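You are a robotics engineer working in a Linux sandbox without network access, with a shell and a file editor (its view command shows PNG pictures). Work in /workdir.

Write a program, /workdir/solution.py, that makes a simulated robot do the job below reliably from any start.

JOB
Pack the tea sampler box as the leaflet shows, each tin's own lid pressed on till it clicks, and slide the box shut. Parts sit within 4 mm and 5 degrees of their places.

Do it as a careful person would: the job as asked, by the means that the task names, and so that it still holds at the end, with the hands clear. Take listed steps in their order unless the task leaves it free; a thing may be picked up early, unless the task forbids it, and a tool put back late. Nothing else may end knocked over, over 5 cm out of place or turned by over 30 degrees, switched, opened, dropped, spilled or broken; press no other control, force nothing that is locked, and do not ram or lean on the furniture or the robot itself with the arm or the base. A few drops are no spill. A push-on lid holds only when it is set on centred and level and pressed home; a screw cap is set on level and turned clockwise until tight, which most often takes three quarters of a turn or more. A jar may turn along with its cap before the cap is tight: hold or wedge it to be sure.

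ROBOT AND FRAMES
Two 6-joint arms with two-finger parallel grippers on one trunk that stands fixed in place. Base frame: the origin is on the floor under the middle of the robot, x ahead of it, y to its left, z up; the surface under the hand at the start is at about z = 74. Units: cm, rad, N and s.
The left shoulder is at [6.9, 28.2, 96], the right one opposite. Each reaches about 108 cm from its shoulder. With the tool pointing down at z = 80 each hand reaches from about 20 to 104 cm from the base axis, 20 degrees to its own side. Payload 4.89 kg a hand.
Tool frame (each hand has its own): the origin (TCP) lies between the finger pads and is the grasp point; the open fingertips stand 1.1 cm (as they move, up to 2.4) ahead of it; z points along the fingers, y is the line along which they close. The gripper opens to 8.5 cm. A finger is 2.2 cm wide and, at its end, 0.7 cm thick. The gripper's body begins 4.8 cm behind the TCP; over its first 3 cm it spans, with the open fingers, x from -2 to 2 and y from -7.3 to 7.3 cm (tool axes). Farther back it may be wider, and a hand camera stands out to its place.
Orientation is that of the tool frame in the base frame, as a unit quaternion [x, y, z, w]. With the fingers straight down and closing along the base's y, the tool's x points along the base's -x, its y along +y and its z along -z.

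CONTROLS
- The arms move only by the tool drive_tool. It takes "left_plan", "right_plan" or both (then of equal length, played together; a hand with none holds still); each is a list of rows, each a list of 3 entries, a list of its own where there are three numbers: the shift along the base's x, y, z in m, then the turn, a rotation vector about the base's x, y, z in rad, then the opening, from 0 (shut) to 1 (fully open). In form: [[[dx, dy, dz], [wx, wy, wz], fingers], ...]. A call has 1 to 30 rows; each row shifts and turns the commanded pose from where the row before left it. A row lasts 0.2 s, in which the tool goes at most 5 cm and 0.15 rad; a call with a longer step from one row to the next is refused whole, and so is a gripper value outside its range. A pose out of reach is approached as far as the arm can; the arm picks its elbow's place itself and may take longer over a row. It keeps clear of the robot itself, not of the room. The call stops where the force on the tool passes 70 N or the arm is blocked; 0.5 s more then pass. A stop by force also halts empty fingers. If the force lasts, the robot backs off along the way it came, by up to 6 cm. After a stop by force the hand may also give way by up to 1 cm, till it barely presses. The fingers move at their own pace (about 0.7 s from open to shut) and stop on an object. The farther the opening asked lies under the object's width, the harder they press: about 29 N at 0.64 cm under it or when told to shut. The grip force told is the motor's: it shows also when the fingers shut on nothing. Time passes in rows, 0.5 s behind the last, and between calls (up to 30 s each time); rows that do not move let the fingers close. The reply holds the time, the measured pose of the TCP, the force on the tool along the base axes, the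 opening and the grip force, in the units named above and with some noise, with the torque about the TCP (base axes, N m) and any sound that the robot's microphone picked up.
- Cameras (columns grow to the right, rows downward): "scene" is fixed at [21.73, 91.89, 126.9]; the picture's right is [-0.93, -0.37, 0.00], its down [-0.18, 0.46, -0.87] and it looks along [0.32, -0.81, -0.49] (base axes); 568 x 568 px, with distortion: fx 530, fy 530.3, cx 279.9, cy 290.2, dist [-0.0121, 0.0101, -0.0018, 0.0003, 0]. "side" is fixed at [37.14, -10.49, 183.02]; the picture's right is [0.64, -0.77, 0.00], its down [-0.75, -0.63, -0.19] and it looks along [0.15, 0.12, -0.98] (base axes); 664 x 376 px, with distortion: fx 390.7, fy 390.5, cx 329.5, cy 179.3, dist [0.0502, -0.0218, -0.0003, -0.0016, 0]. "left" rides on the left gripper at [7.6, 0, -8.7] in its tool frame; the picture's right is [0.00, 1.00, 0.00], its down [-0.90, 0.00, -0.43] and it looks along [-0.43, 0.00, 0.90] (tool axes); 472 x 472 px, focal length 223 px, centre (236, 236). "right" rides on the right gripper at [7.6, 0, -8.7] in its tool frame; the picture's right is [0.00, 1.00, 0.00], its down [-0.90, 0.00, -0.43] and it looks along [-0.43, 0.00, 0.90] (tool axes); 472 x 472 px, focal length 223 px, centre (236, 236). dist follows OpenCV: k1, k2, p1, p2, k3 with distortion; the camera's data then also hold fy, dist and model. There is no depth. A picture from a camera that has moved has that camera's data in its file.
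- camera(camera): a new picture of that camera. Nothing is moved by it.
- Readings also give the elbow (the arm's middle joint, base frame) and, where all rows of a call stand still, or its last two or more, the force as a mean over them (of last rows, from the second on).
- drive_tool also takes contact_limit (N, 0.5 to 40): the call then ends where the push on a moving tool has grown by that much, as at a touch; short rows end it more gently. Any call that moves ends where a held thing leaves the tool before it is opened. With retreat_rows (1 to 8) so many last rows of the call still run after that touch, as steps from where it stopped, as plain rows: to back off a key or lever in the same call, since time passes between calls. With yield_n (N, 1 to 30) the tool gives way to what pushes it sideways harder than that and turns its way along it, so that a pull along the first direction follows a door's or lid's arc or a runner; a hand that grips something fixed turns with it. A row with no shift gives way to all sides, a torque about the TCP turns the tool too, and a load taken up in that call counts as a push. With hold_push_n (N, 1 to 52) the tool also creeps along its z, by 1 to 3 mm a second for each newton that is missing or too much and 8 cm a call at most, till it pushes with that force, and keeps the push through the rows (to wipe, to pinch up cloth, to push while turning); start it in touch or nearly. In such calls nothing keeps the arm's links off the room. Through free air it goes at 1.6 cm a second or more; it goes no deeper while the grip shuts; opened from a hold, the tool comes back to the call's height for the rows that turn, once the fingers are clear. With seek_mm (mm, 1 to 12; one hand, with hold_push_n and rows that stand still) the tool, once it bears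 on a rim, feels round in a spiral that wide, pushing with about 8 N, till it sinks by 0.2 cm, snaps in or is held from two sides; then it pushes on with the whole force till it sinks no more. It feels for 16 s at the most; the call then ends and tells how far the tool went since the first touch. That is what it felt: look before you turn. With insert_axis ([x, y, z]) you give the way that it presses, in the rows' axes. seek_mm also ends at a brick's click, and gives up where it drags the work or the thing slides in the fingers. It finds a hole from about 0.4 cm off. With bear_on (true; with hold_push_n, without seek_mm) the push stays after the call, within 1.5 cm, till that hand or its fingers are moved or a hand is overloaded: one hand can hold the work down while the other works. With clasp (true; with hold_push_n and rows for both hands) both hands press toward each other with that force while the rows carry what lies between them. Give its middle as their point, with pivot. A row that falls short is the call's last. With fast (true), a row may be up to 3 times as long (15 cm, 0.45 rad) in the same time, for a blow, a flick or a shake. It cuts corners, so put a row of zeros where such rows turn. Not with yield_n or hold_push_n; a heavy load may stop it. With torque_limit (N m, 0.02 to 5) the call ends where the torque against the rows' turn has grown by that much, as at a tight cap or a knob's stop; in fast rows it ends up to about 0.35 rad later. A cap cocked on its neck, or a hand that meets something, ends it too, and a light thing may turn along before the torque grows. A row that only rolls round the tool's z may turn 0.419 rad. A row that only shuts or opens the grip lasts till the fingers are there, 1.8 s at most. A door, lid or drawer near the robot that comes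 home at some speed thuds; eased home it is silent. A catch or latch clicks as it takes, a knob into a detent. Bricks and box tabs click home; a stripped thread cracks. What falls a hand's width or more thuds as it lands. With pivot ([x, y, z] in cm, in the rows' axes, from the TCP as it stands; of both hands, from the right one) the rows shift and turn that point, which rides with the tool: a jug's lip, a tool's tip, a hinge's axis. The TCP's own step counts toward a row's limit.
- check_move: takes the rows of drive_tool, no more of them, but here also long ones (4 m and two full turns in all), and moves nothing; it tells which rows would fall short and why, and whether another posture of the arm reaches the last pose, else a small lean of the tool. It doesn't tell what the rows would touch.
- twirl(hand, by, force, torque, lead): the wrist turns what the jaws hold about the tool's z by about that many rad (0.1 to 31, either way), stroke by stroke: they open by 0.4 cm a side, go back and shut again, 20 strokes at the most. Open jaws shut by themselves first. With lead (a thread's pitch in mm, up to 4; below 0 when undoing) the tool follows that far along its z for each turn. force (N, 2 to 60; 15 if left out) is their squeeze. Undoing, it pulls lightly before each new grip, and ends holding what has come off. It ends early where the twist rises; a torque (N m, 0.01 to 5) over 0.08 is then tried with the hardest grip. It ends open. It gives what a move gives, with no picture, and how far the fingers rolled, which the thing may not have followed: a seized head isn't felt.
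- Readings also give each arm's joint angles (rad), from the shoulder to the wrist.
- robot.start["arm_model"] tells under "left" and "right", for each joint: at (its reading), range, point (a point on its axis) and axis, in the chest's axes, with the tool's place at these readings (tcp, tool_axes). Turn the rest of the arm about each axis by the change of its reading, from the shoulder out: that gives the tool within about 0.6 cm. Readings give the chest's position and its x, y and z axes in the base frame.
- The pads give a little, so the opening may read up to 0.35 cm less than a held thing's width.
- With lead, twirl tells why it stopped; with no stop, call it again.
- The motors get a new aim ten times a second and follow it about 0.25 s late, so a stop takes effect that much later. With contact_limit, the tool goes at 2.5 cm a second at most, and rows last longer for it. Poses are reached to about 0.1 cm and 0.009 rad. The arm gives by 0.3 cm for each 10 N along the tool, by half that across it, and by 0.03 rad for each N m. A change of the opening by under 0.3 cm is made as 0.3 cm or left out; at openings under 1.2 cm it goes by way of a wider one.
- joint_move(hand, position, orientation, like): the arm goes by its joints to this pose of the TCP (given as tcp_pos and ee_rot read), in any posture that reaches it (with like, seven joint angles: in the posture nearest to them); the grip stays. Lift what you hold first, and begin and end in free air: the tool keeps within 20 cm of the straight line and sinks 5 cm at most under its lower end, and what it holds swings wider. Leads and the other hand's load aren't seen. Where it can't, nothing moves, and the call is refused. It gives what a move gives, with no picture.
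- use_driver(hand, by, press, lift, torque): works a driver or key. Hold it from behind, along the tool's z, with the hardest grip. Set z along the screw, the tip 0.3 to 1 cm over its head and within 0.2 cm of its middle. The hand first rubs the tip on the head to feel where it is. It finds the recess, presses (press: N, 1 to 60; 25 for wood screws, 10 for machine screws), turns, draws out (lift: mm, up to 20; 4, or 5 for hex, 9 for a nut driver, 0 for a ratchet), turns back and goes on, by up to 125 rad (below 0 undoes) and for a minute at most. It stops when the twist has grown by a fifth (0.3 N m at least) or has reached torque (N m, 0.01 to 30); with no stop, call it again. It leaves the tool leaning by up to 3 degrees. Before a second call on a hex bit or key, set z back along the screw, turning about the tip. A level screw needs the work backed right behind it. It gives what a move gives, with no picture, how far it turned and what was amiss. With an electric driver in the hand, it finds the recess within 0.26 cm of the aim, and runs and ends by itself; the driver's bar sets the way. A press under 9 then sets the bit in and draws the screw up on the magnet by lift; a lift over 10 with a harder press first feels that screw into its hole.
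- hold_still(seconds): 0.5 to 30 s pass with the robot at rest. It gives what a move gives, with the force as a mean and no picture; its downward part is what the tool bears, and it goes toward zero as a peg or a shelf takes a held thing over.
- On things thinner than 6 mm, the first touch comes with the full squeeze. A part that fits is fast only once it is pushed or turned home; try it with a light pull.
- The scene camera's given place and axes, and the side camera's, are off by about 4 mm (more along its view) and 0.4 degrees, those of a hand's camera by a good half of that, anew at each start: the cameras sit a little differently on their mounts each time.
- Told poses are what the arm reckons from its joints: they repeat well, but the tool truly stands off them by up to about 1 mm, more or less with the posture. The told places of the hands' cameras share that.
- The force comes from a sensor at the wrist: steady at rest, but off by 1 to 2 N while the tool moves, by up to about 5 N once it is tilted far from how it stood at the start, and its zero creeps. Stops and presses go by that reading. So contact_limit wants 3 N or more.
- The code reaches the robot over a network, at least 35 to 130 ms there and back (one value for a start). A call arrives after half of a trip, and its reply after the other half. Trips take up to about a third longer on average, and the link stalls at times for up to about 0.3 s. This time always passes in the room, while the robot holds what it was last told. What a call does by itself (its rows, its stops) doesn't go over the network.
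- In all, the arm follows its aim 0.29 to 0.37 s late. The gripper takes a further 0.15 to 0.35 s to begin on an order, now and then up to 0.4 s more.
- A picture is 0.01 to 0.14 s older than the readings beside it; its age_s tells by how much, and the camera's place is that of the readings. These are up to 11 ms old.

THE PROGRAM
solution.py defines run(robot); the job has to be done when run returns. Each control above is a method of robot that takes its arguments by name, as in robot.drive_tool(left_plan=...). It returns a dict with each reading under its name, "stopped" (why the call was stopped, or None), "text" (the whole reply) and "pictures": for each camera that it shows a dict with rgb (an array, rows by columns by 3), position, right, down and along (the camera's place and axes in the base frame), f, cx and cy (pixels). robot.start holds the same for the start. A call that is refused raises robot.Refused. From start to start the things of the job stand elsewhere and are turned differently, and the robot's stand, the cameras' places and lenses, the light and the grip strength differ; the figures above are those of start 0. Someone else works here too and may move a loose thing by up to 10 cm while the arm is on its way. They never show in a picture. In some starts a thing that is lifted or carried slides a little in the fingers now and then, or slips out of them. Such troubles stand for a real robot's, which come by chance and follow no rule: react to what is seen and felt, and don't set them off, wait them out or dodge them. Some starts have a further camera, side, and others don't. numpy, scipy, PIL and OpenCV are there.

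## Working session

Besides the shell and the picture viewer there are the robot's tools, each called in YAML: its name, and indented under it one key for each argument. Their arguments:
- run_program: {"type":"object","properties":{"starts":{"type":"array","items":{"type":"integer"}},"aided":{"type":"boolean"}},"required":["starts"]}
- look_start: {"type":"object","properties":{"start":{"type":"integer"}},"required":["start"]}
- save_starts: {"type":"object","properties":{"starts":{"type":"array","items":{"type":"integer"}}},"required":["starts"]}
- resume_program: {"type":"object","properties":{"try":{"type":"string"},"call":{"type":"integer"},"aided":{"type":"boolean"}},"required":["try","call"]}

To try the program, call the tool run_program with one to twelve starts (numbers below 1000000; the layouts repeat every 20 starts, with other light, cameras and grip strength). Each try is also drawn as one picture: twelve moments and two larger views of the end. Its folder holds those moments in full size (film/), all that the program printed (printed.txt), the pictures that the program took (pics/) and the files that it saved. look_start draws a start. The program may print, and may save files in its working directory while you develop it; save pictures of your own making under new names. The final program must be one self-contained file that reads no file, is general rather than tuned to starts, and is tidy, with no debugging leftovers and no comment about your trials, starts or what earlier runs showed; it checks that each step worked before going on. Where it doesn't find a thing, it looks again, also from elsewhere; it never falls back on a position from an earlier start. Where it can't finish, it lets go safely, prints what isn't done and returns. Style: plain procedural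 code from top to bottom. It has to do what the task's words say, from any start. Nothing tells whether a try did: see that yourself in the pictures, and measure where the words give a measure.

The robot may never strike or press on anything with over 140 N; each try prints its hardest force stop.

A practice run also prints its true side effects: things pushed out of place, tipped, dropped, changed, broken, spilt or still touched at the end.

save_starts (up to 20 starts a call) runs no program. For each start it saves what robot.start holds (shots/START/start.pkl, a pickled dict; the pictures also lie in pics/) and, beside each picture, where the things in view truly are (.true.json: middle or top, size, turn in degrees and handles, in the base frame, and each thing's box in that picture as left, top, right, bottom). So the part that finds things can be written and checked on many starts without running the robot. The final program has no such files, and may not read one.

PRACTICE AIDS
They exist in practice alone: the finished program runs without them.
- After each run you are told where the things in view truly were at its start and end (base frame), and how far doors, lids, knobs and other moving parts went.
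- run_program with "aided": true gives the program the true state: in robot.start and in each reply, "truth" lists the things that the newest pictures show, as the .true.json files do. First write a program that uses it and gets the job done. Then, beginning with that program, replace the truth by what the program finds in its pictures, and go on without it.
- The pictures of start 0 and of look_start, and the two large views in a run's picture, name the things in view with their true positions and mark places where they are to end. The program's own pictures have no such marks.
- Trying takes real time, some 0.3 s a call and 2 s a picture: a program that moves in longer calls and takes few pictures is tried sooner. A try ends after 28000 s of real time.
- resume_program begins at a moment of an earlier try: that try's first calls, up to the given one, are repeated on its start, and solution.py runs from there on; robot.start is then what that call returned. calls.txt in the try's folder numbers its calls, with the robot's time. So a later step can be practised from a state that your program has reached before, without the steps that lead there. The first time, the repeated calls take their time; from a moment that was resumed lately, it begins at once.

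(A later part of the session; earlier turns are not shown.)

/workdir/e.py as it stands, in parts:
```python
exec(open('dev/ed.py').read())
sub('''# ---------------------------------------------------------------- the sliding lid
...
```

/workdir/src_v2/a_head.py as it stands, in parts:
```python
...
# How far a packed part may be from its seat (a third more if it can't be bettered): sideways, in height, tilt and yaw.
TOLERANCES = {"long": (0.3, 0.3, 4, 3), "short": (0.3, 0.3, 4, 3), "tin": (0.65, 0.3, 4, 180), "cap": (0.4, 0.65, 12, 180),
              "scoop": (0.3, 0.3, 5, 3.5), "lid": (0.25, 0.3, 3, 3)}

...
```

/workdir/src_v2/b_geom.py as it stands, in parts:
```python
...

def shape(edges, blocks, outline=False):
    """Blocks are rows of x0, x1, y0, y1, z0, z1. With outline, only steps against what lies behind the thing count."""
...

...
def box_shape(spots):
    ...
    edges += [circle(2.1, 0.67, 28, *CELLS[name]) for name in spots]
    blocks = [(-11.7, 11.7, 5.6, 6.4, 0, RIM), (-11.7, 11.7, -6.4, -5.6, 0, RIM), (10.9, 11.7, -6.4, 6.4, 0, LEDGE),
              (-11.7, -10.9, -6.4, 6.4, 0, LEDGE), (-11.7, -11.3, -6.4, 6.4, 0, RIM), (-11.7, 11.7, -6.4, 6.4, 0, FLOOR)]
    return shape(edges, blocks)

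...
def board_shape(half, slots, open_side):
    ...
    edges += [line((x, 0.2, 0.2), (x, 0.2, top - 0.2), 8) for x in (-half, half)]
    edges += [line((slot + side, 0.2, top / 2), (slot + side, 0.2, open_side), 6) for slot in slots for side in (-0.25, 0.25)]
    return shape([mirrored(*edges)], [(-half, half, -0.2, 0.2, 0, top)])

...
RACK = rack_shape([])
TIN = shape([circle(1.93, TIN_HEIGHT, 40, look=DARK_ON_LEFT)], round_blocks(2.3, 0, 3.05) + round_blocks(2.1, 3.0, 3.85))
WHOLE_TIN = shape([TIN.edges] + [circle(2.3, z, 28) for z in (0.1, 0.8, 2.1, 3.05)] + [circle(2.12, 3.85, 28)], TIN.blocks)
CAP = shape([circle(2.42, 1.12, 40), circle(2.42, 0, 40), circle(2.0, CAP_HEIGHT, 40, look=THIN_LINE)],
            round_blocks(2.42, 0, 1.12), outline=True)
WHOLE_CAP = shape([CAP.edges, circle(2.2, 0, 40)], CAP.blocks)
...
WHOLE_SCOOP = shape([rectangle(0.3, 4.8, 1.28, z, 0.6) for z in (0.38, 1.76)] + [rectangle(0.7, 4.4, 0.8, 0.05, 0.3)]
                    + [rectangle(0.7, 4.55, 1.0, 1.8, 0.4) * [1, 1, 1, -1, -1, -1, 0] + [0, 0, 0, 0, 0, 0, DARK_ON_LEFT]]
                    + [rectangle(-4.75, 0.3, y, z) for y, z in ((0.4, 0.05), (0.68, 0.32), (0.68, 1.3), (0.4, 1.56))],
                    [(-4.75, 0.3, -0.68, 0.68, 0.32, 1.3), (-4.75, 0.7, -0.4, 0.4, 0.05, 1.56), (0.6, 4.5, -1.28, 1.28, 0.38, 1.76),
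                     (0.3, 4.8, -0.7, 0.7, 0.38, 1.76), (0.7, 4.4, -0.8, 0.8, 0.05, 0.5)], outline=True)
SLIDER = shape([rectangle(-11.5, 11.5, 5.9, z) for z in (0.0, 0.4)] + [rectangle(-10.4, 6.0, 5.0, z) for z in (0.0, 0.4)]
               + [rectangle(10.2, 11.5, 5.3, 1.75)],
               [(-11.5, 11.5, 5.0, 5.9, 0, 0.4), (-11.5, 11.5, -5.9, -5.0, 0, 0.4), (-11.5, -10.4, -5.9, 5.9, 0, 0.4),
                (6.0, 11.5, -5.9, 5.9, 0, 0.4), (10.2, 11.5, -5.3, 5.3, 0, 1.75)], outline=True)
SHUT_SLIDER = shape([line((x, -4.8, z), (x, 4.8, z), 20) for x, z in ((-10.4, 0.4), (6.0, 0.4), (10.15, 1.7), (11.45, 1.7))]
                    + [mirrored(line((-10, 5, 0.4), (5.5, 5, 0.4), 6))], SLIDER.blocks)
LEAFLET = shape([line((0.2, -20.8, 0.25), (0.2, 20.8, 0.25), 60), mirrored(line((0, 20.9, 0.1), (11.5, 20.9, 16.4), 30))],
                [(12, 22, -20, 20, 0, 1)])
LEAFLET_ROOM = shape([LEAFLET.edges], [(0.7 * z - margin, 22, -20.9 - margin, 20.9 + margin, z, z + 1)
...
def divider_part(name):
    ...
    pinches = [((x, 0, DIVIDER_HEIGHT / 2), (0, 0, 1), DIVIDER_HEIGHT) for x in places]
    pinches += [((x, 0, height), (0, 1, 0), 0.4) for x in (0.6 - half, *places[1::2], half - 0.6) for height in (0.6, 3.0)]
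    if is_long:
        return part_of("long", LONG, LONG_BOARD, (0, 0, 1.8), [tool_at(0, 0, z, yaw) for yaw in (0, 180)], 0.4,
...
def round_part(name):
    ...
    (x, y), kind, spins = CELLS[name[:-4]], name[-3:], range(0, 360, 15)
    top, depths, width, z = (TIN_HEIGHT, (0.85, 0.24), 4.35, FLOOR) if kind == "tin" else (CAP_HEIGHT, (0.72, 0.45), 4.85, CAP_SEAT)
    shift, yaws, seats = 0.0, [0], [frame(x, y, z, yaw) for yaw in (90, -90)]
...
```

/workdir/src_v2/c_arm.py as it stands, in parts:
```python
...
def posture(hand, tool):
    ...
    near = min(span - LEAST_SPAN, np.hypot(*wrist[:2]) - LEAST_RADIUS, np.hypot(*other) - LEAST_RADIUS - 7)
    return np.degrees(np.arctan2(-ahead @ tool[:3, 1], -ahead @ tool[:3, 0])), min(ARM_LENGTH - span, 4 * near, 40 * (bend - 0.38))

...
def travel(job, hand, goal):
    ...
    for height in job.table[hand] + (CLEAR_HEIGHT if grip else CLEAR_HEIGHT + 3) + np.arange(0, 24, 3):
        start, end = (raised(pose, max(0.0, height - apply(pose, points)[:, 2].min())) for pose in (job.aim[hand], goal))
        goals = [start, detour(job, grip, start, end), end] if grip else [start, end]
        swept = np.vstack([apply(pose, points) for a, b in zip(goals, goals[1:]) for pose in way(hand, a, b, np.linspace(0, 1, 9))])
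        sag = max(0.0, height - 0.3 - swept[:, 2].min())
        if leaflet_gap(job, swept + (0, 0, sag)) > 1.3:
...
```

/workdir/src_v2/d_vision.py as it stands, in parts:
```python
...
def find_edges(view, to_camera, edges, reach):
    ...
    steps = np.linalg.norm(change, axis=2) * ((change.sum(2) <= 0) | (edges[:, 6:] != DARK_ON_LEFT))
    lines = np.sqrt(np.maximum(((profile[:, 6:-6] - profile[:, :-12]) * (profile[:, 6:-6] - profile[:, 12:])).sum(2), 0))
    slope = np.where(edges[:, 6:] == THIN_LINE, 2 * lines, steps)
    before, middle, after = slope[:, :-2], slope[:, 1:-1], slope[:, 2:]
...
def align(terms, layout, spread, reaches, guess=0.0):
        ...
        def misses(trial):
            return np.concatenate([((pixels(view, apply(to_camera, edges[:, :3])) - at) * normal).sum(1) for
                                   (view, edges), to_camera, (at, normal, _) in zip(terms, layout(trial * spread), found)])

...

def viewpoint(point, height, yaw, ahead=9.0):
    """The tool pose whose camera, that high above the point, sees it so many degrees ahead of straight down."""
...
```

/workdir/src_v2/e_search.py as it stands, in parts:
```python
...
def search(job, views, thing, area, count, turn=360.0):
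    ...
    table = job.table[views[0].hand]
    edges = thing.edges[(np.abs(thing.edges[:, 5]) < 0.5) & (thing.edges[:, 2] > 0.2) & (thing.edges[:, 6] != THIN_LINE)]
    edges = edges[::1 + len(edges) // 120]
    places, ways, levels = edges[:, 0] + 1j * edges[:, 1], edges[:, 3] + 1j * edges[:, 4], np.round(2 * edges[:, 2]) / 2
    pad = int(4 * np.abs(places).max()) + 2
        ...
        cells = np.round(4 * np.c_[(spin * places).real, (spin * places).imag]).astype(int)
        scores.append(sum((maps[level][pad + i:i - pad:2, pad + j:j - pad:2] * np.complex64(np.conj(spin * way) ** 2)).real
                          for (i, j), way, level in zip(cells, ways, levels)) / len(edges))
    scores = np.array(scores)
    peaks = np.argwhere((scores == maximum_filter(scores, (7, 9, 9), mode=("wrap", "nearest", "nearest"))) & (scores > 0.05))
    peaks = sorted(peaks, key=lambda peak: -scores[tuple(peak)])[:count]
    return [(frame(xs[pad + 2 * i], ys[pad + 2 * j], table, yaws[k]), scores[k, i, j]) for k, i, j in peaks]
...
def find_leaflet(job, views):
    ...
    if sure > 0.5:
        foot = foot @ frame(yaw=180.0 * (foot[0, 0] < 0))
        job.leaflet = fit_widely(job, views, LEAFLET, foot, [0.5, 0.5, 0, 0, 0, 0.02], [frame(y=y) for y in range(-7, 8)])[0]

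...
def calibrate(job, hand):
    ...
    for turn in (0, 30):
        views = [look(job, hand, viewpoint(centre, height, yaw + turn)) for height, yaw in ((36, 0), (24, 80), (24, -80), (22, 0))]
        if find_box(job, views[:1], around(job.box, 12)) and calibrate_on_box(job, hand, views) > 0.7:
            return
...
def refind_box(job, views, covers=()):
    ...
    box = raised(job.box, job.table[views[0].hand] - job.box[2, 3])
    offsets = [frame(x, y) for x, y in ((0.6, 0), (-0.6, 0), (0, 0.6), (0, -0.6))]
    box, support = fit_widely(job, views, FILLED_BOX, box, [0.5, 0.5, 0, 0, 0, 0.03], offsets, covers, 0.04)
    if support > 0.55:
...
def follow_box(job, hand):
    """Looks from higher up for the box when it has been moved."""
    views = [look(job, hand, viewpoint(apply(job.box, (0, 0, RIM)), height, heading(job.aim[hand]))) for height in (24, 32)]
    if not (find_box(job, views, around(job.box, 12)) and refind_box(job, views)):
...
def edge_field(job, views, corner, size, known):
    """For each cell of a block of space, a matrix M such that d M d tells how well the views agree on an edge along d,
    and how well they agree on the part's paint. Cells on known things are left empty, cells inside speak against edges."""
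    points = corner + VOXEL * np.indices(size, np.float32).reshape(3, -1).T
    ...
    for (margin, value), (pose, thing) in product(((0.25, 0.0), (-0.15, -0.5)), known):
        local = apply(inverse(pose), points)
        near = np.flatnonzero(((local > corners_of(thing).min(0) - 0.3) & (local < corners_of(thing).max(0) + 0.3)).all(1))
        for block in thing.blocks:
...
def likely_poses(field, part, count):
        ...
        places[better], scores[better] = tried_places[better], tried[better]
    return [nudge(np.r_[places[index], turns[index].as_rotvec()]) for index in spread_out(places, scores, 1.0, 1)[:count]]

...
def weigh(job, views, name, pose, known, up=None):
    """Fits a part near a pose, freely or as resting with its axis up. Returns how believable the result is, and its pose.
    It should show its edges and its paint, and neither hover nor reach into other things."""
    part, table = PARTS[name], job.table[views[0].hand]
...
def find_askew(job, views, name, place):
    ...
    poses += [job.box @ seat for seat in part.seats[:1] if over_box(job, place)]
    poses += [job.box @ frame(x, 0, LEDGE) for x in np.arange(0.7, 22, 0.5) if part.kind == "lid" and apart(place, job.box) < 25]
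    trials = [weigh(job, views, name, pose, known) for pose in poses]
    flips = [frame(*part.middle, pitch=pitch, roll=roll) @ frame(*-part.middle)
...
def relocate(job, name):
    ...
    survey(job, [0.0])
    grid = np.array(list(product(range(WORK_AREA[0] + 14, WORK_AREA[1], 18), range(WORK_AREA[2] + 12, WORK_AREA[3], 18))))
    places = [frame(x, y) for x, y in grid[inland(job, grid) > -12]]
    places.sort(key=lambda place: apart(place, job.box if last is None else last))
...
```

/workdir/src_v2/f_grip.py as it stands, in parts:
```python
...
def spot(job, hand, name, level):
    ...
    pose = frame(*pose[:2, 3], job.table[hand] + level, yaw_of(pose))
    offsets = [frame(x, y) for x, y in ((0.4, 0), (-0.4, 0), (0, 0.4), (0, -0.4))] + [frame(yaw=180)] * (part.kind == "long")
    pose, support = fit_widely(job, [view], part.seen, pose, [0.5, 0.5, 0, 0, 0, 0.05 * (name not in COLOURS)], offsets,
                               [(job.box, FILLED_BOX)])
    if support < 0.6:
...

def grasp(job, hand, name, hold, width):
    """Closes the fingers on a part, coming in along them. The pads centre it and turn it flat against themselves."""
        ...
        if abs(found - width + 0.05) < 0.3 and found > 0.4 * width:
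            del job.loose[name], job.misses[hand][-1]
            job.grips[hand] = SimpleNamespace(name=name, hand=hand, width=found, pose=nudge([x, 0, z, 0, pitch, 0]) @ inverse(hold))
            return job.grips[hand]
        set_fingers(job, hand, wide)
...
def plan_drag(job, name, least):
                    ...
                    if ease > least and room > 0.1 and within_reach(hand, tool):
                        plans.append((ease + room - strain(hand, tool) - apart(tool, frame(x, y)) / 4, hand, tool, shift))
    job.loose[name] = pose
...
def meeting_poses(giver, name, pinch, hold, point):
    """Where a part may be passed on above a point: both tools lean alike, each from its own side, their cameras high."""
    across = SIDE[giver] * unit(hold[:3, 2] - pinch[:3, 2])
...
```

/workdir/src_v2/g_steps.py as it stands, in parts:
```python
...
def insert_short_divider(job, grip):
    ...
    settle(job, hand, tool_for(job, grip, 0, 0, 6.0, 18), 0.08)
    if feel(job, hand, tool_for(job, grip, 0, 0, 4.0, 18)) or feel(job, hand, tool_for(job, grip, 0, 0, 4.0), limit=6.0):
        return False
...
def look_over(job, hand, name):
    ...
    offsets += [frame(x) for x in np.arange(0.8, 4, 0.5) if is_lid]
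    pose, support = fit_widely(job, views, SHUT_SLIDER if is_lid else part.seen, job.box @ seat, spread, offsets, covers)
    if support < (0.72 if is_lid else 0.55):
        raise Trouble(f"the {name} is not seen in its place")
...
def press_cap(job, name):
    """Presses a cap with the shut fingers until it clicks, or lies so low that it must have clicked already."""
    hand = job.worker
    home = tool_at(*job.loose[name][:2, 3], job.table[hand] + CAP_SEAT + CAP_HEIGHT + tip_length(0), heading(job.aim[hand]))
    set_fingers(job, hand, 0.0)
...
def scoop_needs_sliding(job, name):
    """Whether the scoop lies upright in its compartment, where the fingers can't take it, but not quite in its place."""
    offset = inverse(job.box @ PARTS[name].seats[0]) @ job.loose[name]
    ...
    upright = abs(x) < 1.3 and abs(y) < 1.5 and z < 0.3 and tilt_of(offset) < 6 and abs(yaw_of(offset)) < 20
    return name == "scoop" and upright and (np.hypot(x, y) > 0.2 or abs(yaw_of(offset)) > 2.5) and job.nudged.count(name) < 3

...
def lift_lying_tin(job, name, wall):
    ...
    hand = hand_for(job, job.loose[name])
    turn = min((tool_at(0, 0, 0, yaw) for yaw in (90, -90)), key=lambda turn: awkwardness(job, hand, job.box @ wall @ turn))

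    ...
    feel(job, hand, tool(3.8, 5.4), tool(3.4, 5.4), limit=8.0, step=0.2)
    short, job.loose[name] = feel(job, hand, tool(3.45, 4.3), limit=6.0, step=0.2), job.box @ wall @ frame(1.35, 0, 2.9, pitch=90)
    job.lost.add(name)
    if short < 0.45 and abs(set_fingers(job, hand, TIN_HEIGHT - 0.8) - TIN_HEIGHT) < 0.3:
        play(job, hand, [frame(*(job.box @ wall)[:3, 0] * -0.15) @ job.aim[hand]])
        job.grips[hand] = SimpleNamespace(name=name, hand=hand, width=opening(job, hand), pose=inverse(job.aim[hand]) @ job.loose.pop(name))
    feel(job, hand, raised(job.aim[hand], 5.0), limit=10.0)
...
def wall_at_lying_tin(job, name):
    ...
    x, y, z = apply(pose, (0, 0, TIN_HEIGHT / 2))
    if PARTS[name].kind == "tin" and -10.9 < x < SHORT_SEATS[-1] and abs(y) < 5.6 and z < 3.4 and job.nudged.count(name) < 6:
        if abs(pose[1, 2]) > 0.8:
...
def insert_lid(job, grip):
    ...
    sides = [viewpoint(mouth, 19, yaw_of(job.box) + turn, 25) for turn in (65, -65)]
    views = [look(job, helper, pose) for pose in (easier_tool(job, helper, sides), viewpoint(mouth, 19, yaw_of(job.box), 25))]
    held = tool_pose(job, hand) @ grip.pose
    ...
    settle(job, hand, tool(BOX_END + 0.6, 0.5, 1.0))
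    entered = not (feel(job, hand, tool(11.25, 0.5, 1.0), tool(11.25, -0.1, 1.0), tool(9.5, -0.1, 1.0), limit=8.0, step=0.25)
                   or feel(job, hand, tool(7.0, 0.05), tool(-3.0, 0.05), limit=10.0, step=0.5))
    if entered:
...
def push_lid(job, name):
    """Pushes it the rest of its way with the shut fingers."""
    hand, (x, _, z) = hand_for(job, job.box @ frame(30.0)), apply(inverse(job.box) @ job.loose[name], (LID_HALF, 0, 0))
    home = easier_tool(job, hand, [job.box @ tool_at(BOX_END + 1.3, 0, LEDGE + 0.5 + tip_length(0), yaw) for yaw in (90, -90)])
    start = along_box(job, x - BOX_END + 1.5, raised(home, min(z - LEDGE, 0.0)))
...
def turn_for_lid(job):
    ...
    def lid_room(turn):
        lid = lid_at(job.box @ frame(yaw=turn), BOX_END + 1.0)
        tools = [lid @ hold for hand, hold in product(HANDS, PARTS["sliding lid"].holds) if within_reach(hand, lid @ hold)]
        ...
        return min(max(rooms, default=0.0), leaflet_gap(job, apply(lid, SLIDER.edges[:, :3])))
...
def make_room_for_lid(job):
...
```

```bash
cd /workdir && cat > /tmp/tidy.py <<'E'
exec(open('dev/ed.py').read())
sub('''TOLERANCES = {"long": (0.3, 0.3, 4, 3), "short": (0.3, 0.3, 4, 3), "tin": (0.65, 0.3, 4, 180), "cap": (0.4, 0.65, 12, 180),
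              "scoop": (0.3, 0.3, 5, 3.5), "lid": (0.25, 0.3, 3, 3)}''',
'''TOLERANCES = {"long": (0.3, 0.3, 4, 3), "short": (0.3, 0.3, 4, 3), "tin": (0.65, 0.3, 4, 180),
              "cap": (0.4, 0.65, 12, 180), "scoop": (0.3, 0.3, 5, 3.5), "lid": (0.25, 0.3, 3, 3)}''')
sub('''    blocks = [(-11.7, 11.7, 5.6, 6.4, 0, RIM), (-11.7, 11.7, -6.4, -5.6, 0, RIM), (10.9, 11.7, -6.4, 6.4, 0, LEDGE),
              (-11.7, -10.9, -6.4, 6.4, 0, LEDGE), (-11.7, -11.3, -6.4, 6.4, 0, RIM), (-11.7, 11.7, -6.4, 6.4, 0, FLOOR)]''',
'''    blocks = [(-11.7, 11.7, 5.6, 6.4, 0, RIM), (-11.7, 11.7, -6.4, -5.6, 0, RIM),
              (10.9, 11.7, -6.4, 6.4, 0, LEDGE), (-11.7, -10.9, -6.4, 6.4, 0, LEDGE),
              (-11.7, -11.3, -6.4, 6.4, 0, RIM), (-11.7, 11.7, -6.4, 6.4, 0, FLOOR)]''')
sub('''    edges += [line((slot + side, 0.2, top / 2), (slot + side, 0.2, open_side), 6) for slot in slots for side in (-0.25, 0.25)]''',
'''    edges += [line((slot + side, 0.2, top / 2), (slot + side, 0.2, open_side), 6)
              for slot in slots for side in (-0.25, 0.25)]''')
sub('''TIN = shape([circle(1.93, TIN_HEIGHT, 40, look=DARK_ON_LEFT)], round_blocks(2.3, 0, 3.05) + round_blocks(2.1, 3.0, 3.85))
WHOLE_TIN = shape([TIN.edges] + [circle(2.3, z, 28) for z in (0.1, 0.8, 2.1, 3.05)] + [circle(2.12, 3.85, 28)], TIN.blocks)''',
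'''TIN = shape([circle(1.93, TIN_HEIGHT, 40, look=DARK_ON_LEFT)],
            round_blocks(2.3, 0, 3.05) + round_blocks(2.1, 3.0, 3.85))
WHOLE_TIN = shape([TIN.edges] + [circle(2.3, z, 28) for z in (0.1, 0.8, 2.1, 3.05)] + [circle(2.12, 3.85, 28)],
                  TIN.blocks)''')
sub('''                    + [rectangle(0.7, 4.55, 1.0, 1.8, 0.4) * [1, 1, 1, -1, -1, -1, 0] + [0, 0, 0, 0, 0, 0, DARK_ON_LEFT]]''',
'''                    + [hollow(rectangle(0.7, 4.55, 1.0, 1.8, 0.4))]''')
sub('''def shape(edges, blocks, outline=False):''','''def hollow(edges):
    """The same outline as the rim of a hollow, run the other way round."""
    return edges * [1, 1, 1, -1, -1, -1, 0] + [0, 0, 0, 0, 0, 0, DARK_ON_LEFT]


def shape(edges, blocks, outline=False):''')
sub('''                    [(-4.75, 0.3, -0.68, 0.68, 0.32, 1.3), (-4.75, 0.7, -0.4, 0.4, 0.05, 1.56), (0.6, 4.5, -1.28, 1.28, 0.38, 1.76),
                     (0.3, 4.8, -0.7, 0.7, 0.38, 1.76), (0.7, 4.4, -0.8, 0.8, 0.05, 0.5)], outline=True)''',
'''                    [(-4.75, 0.3, -0.68, 0.68, 0.32, 1.3), (-4.75, 0.7, -0.4, 0.4, 0.05, 1.56),
                     (0.6, 4.5, -1.28, 1.28, 0.38, 1.76), (0.3, 4.8, -0.7, 0.7, 0.38, 1.76),
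                     (0.7, 4.4, -0.8, 0.8, 0.05, 0.5)], outline=True)''')
sub('''SLIDER = shape([rectangle(-11.5, 11.5, 5.9, z) for z in (0.0, 0.4)] + [rectangle(-10.4, 6.0, 5.0, z) for z in (0.0, 0.4)]
               + [rectangle(10.2, 11.5, 5.3, 1.75)],''',
'''SLIDER = shape([rectangle(-11.5, 11.5, 5.9, z) for z in (0.0, 0.4)]
               + [rectangle(-10.4, 6.0, 5.0, z) for z in (0.0, 0.4)] + [rectangle(10.2, 11.5, 5.3, 1.75)],''')
sub('''SHUT_SLIDER = shape([line((x, -4.8, z), (x, 4.8, z), 20) for x, z in ((-10.4, 0.4), (6.0, 0.4), (10.15, 1.7), (11.45, 1.7))]
''','''SHUT_SLIDER = shape([line((x, -4.8, z), (x, 4.8, z), 20)
                     for x, z in ((-10.4, 0.4), (6.0, 0.4), (10.15, 1.7), (11.45, 1.7))]
''')
sub('''LEAFLET = shape([line((0.2, -20.8, 0.25), (0.2, 20.8, 0.25), 60), mirrored(line((0, 20.9, 0.1), (11.5, 20.9, 16.4), 30))],
                [(12, 22, -20, 20, 0, 1)])''','''LEAFLET = shape([line((0.2, -20.8, 0.25), (0.2, 20.8, 0.25), 60),
                 mirrored(line((0, 20.9, 0.1), (11.5, 20.9, 16.4), 30))], [(12, 22, -20, 20, 0, 1)])''')
sub('''    pinches += [((x, 0, height), (0, 1, 0), 0.4) for x in (0.6 - half, *places[1::2], half - 0.6) for height in (0.6, 3.0)]''',
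'''    pinches += [((x, 0, height), (0, 1, 0), 0.4)
                for x in (0.6 - half, *places[1::2], half - 0.6) for height in (0.6, 3.0)]''')
sub('''    top, depths, width, z = (TIN_HEIGHT, (0.85, 0.24), 4.35, FLOOR) if kind == "tin" else (CAP_HEIGHT, (0.72, 0.45), 4.85, CAP_SEAT)''',
'''    top, depths, width, z = {"tin": (TIN_HEIGHT, (0.85, 0.24), 4.35, FLOOR),
                             "cap": (CAP_HEIGHT, (0.72, 0.45), 4.85, CAP_SEAT)}[kind]''')
sub('''    return np.degrees(np.arctan2(-ahead @ tool[:3, 1], -ahead @ tool[:3, 0])), min(ARM_LENGTH - span, 4 * near, 40 * (bend - 0.38))''',
'''    angle = np.degrees(np.arctan2(-ahead @ tool[:3, 1], -ahead @ tool[:3, 0]))
    return angle, min(ARM_LENGTH - span, 4 * near, 40 * (bend - 0.38))''')
sub('''        start, end = (raised(pose, max(0.0, height - apply(pose, points)[:, 2].min())) for pose in (job.aim[hand], goal))''',
'''        start, end = (raised(pose, max(0.0, height - apply(pose, points)[:, 2].min()))
                      for pose in (job.aim[hand], goal))''')
sub('''        swept = np.vstack([apply(pose, points) for a, b in zip(goals, goals[1:]) for pose in way(hand, a, b, np.linspace(0, 1, 9))])''',
'''        swept = np.vstack([apply(pose, points)
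                           for a, b in zip(goals, goals[1:]) for pose in way(hand, a, b, np.linspace(0, 1, 9))])''')
sub('''    lines = np.sqrt(np.maximum(((profile[:, 6:-6] - profile[:, :-12]) * (profile[:, 6:-6] - profile[:, 12:])).sum(2), 0))
''','''    ridges = (profile[:, 6:-6] - profile[:, :-12]) * (profile[:, 6:-6] - profile[:, 12:])
    lines = np.sqrt(np.maximum(ridges.sum(2), 0))
''')
sub('''            return np.concatenate([((pixels(view, apply(to_camera, edges[:, :3])) - at) * normal).sum(1) for
                                   (view, edges), to_camera, (at, normal, _) in zip(terms, layout(trial * spread), found)])''',
'''            placed = zip(terms, layout(trial * spread), found)
            return np.concatenate([((pixels(view, apply(to_camera, edges[:, :3])) - at) * normal).sum(1)
                                   for (view, edges), to_camera, (at, normal, _) in placed])''')
sub('''    edges = thing.edges[(np.abs(thing.edges[:, 5]) < 0.5) & (thing.edges[:, 2] > 0.2) & (thing.edges[:, 6] != THIN_LINE)]
''','''    edges = thing.edges
    edges = edges[(np.abs(edges[:, 5]) < 0.5) & (edges[:, 2] > 0.2) & (edges[:, 6] != THIN_LINE)]
''')
sub('''        scores.append(sum((maps[level][pad + i:i - pad:2, pad + j:j - pad:2] * np.complex64(np.conj(spin * way) ** 2)).real
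                          for (i, j), way, level in zip(cells, ways, levels)) / len(edges))''',
'''        expected = np.complex64(np.conj(spin * ways) ** 2)
        scores.append(sum((maps[level][pad + i:i - pad:2, pad + j:j - pad:2] * factor).real
                          for (i, j), factor, level in zip(cells, expected, levels)) / len(edges))''')
sub('''    peaks = np.argwhere((scores == maximum_filter(scores, (7, 9, 9), mode=("wrap", "nearest", "nearest"))) & (scores > 0.05))
    peaks = sorted(peaks, key=lambda peak: -scores[tuple(peak)])[:count]''',
'''    highest = maximum_filter(scores, (7, 9, 9), mode=("wrap", "nearest", "nearest"))
    peaks = sorted(np.argwhere((scores == highest) & (scores > 0.05)), key=lambda peak: -scores[tuple(peak)])[:count]''')
sub('''        foot = foot @ frame(yaw=180.0 * (foot[0, 0] < 0))
        job.leaflet = fit_widely(job, views, LEAFLET, foot, [0.5, 0.5, 0, 0, 0, 0.02], [frame(y=y) for y in range(-7, 8)])[0]''',
'''        foot, offsets = foot @ frame(yaw=180.0 * (foot[0, 0] < 0)), [frame(y=y) for y in range(-7, 8)]
        job.leaflet = fit_widely(job, views, LEAFLET, foot, [0.5, 0.5, 0, 0, 0, 0.02], offsets)[0]''')
sub('''        views = [look(job, hand, viewpoint(centre, height, yaw + turn)) for height, yaw in ((36, 0), (24, 80), (24, -80), (22, 0))]''',
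'''        views = [look(job, hand, viewpoint(centre, height, yaw + turn))
                 for height, yaw in ((36, 0), (24, 80), (24, -80), (22, 0))]''')
sub('''    views = [look(job, hand, viewpoint(apply(job.box, (0, 0, RIM)), height, heading(job.aim[hand]))) for height in (24, 32)]''',
'''    top = apply(job.box, (0, 0, RIM))
    views = [look(job, hand, viewpoint(top, height, heading(job.aim[hand]))) for height in (24, 32)]''')
sub('''    """For each cell of a block of space, a matrix M such that d M d tells how well the views agree on an edge along d,
    and how well they agree on the part's paint. Cells on known things are left empty, cells inside speak against edges."""''',
'''    """For each cell of a block of space, a matrix M such that d M d tells how well the views agree on an edge along d,
    and how well they agree on the part's paint. Cells on known things are left empty; those inside count against."""''')
sub('''        local = apply(inverse(pose), points)
        near = np.flatnonzero(((local > corners_of(thing).min(0) - 0.3) & (local < corners_of(thing).max(0) + 0.3)).all(1))''',
'''        local, corners = apply(inverse(pose), points), corners_of(thing)
        near = np.flatnonzero(((local > corners.min(0) - 0.3) & (local < corners.max(0) + 0.3)).all(1))''')
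sub('''    return [nudge(np.r_[places[index], turns[index].as_rotvec()]) for index in spread_out(places, scores, 1.0, 1)[:count]]''',
'''    best = spread_out(places, scores, 1.0, 1)[:count]
    return [nudge(np.r_[places[index], turns[index].as_rotvec()]) for index in best]''')
sub('''    """Fits a part near a pose, freely or as resting with its axis up. Returns how believable the result is, and its pose.
    It should show its edges and its paint, and neither hover nor reach into other things."""''',
'''    """Fits a part near a pose, freely or as resting with its axis up. Returns how believable the result is, and its
    pose. It should show its edges and its paint, and neither hover nor reach into other things."""''')
sub('''    poses += [job.box @ frame(x, 0, LEDGE) for x in np.arange(0.7, 22, 0.5) if part.kind == "lid" and apart(place, job.box) < 25]
''','''    if part.kind == "lid" and apart(place, job.box) < 25:
        poses += [job.box @ frame(x, 0, LEDGE) for x in np.arange(0.7, 22, 0.5)]
''')
sub('''    grid = np.array(list(product(range(WORK_AREA[0] + 14, WORK_AREA[1], 18), range(WORK_AREA[2] + 12, WORK_AREA[3], 18))))
''','''    x0, x1, y0, y1 = WORK_AREA
    grid = np.array(list(product(range(x0 + 14, x1, 18), range(y0 + 12, y1, 18))))
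''')
sub('''    offsets = [frame(x, y) for x, y in ((0.4, 0), (-0.4, 0), (0, 0.4), (0, -0.4))] + [frame(yaw=180)] * (part.kind == "long")
    pose, support = fit_widely(job, [view], part.seen, pose, [0.5, 0.5, 0, 0, 0, 0.05 * (name not in COLOURS)], offsets,
                               [(job.box, FILLED_BOX)])''',
'''    offsets = sidesteps(0.4) + [frame(yaw=180)] * (part.kind == "long")
    spread = [0.5, 0.5, 0, 0, 0, 0.05 * (name not in COLOURS)]
    pose, support = fit_widely(job, [view], part.seen, pose, spread, offsets, [(job.box, FILLED_BOX)])''')
sub('''    offsets = [frame(x, y) for x, y in ((0.6, 0), (-0.6, 0), (0, 0.6), (0, -0.6))]
    box, support = fit_widely(job, views, FILLED_BOX, box, [0.5, 0.5, 0, 0, 0, 0.03], offsets, covers, 0.04)''',
'''    box, support = fit_widely(job, views, FILLED_BOX, box, [0.5, 0.5, 0, 0, 0, 0.03], sidesteps(0.6), covers, 0.04)''')
sub('''def viewpoint(point, height, yaw, ahead=9.0):''','''def sidesteps(distance):
    return [frame(distance), frame(-distance), frame(y=distance), frame(y=-distance)]


def viewpoint(point, height, yaw, ahead=9.0):''')
sub('''            del job.loose[name], job.misses[hand][-1]
            job.grips[hand] = SimpleNamespace(name=name, hand=hand, width=found, pose=nudge([x, 0, z, 0, pitch, 0]) @ inverse(hold))
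            return job.grips[hand]''','''            del job.misses[hand][-1]
            return note_grip(job, hand, name, nudge([x, 0, z, 0, pitch, 0]) @ inverse(hold))''')
sub('''def grasp(job, hand, name, hold, width):''','''def note_grip(job, hand, name, pose):
    """From now on the part is held, at this pose in the tool's frame."""
    del job.loose[name]
    job.grips[hand] = SimpleNamespace(name=name, hand=hand, width=opening(job, hand), pose=pose)
    return job.grips[hand]


def grasp(job, hand, name, hold, width):''')
sub('''        job.grips[hand] = SimpleNamespace(name=name, hand=hand, width=opening(job, hand), pose=inverse(job.aim[hand]) @ job.loose.pop(name))''',
'''        note_grip(job, hand, name, inverse(job.aim[hand]) @ job.loose[name])''')
sub('''                        plans.append((ease + room - strain(hand, tool) - apart(tool, frame(x, y)) / 4, hand, tool, shift))''',
'''                        merit = ease + room - strain(hand, tool) - apart(tool, frame(x, y)) / 4
                        plans.append((merit, hand, tool, shift))''')
sub('''    """Where a part may be passed on above a point: both tools lean alike, each from its own side, their cameras high."""''',
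'''    """Where a part may be passed on above a point: both tools lean alike, each from its own side, cameras high."""''')
sub('''    if feel(job, hand, tool_for(job, grip, 0, 0, 4.0, 18)) or feel(job, hand, tool_for(job, grip, 0, 0, 4.0), limit=6.0):''',
'''    if (feel(job, hand, tool_for(job, grip, 0, 0, 4.0, 18))
            or feel(job, hand, tool_for(job, grip, 0, 0, 4.0), limit=6.0)):''')
sub('''    pose, support = fit_widely(job, views, SHUT_SLIDER if is_lid else part.seen, job.box @ seat, spread, offsets, covers)
    if support < (0.72 if is_lid else 0.55):''','''    thing, least = (SHUT_SLIDER, 0.72) if is_lid else (part.seen, 0.55)
    pose, support = fit_widely(job, views, thing, job.box @ seat, spread, offsets, covers)
    if support < least:''')
sub('''    hand = job.worker
    home = tool_at(*job.loose[name][:2, 3], job.table[hand] + CAP_SEAT + CAP_HEIGHT + tip_length(0), heading(job.aim[hand]))''',
'''    hand, height = job.worker, CAP_SEAT + CAP_HEIGHT + tip_length(0)
    home = tool_at(*job.loose[name][:2, 3], job.table[hand] + height, heading(job.aim[hand]))''')
sub('''    """Whether the scoop lies upright in its compartment, where the fingers can't take it, but not quite in its place."""''',
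'''    """Whether the scoop lies upright in its compartment, where the fingers can't take it, but not quite in place."""''')
sub('''    return name == "scoop" and upright and (np.hypot(x, y) > 0.2 or abs(yaw_of(offset)) > 2.5) and job.nudged.count(name) < 3''',
'''    aside = np.hypot(x, y) > 0.2 or abs(yaw_of(offset)) > 2.5
    return name == "scoop" and upright and aside and job.nudged.count(name) < 3''')
sub('''    turn = min((tool_at(0, 0, 0, yaw) for yaw in (90, -90)), key=lambda turn: awkwardness(job, hand, job.box @ wall @ turn))''',
'''    turns = [tool_at(0, 0, 0, yaw) for yaw in (90, -90)]
    turn = min(turns, key=lambda turn: awkwardness(job, hand, job.box @ wall @ turn))''')
sub('''    short, job.loose[name] = feel(job, hand, tool(3.45, 4.3), limit=6.0, step=0.2), job.box @ wall @ frame(1.35, 0, 2.9, pitch=90)
''','''    short = feel(job, hand, tool(3.45, 4.3), limit=6.0, step=0.2)
    job.loose[name] = job.box @ wall @ frame(1.35, 0, 2.9, pitch=90)
''')
sub('''    if PARTS[name].kind == "tin" and -10.9 < x < SHORT_SEATS[-1] and abs(y) < 5.6 and z < 3.4 and job.nudged.count(name) < 6:''',
'''    in_cell = -10.9 < x < SHORT_SEATS[-1] and abs(y) < 5.6 and z < 3.4
    if PARTS[name].kind == "tin" and in_cell and job.nudged.count(name) < 6:''')
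sub('''    views = [look(job, helper, pose) for pose in (easier_tool(job, helper, sides), viewpoint(mouth, 19, yaw_of(job.box), 25))]''',
'''    poses = easier_tool(job, helper, sides), viewpoint(mouth, 19, yaw_of(job.box), 25)
    views = [look(job, helper, pose) for pose in poses]''')
sub('''    entered = not (feel(job, hand, tool(11.25, 0.5, 1.0), tool(11.25, -0.1, 1.0), tool(9.5, -0.1, 1.0), limit=8.0, step=0.25)
''','''    onto_ledge = tool(11.25, 0.5, 1.0), tool(11.25, -0.1, 1.0), tool(9.5, -0.1, 1.0)
    entered = not (feel(job, hand, *onto_ledge, limit=8.0, step=0.25)
''')
sub('''    hand, (x, _, z) = hand_for(job, job.box @ frame(30.0)), apply(inverse(job.box) @ job.loose[name], (LID_HALF, 0, 0))
    home = easier_tool(job, hand, [job.box @ tool_at(BOX_END + 1.3, 0, LEDGE + 0.5 + tip_length(0), yaw) for yaw in (90, -90)])''',
'''    hand, height = hand_for(job, job.box @ frame(30.0)), LEDGE + 0.5 + tip_length(0)
    x, _, z = apply(inverse(job.box) @ job.loose[name], (LID_HALF, 0, 0))
    home = easier_tool(job, hand, [job.box @ tool_at(BOX_END + 1.3, 0, height, yaw) for yaw in (90, -90)])''')
sub('''        tools = [lid @ hold for hand, hold in product(HANDS, PARTS["sliding lid"].holds) if within_reach(hand, lid @ hold)]
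        rooms = [leaflet_gap(job, apply(tool, hand_shape(2.0).edges[:, :3])) for tool in tools if tool[0, 3] > WORK_AREA[0] + 4]''',
'''        tools = [lid @ hold for hold in PARTS["sliding lid"].holds]
        rooms = [leaflet_gap(job, apply(tool, hand_shape(2.0).edges[:, :3])) for hand, tool in product(HANDS, tools)
                 if within_reach(hand, tool) and tool[0, 3] > WORK_AREA[0] + 4]''')
sub('''        hand, parts = hand_for(job, job.box @ frame(yaw=turn / 2) @ frame(30.0)), np.linspace(0, turn, abs(turn) // 2 + 2)
''','''        hand = hand_for(job, job.box @ frame(yaw=turn / 2) @ frame(30.0))
        parts = np.linspace(0, turn, abs(turn) // 2 + 2)
''')
sub('''    job = SimpleNamespace(robot=robot, now=robot.start, clicked=False, box=None, rack=None, leaflet=None, ground=None, grey={},
                          table=dict.fromkeys(HANDS, 74.0), fingers=dict.fromkeys(HANDS, FULL_OPENING),
                          grips=dict.fromkeys(HANDS), worker=HANDS[1], misses={hand: [] for hand in HANDS}, nudged=[],
                          loose=dict.fromkeys(ORDER), lost=set(ORDER), packed={})''',
'''    """All that is known about the robot and the table. A part is loose, in a grip or packed; a loose one may be lost."""
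    job = SimpleNamespace(robot=robot, now=robot.start, clicked=False, worker=HANDS[1], grey={},
                          fingers=dict.fromkeys(HANDS, FULL_OPENING), grips=dict.fromkeys(HANDS),
                          misses={hand: [] for hand in HANDS}, nudged=[],
                          table=dict.fromkeys(HANDS, 74.0), ground=None, box=None, rack=None, leaflet=None,
                          loose=dict.fromkeys(ORDER), lost=set(ORDER), packed={})''')
E
python3 /tmp/tidy.py && ./build.sh && awk 'length>120 {print FILENAME":"FNR": "$0}' src/*.py; python3 - <<'E'
import importlib.util,glob,numpy as np
def load(files):
    g={}; exec(''.join(open(f).read() for f in sorted(files)),g); return g
a=load(glob.glob('/workdir/src_v2/*.py')); b=load(glob.glob('/workdir/src/*.py'))
from types import SimpleNamespace as S
def eq(x,y):
    if isinstance(x,S): return eq(vars(x),vars(y))
    if isinstance(x,dict): return x.keys()==y.keys() and all(eq(x[k],y[k]) for k in x)
    if isinstance(x,(list,tuple)): return len(x)==len(y) and all(map(eq,x,y))
    return np.array_equal(x,y)
print([k for k in a if k.isupper() and not eq(a[k],b[k])])
E
```

```text
src/h_run.py:54:     """All that is known about the robot and the table. A part is loose, in a grip or packed; a loose one may be lost."""
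['INSERTS']
```

```bash
cd /workdir && python3 - <<'E'
exec(open('dev/ed.py').read())
sub('''    """All that is known about the robot and the table. A part is loose, in a grip or packed; a loose one may be lost."""''','''    """What is known about the robot and the table. A part is loose, held or packed; a loose one may be lost."""''')
E
./build.sh && awk 'length>120' solution.py | wc -l; wc solution.py
```

```text
0
  1964  13196 100523 solution.py
```

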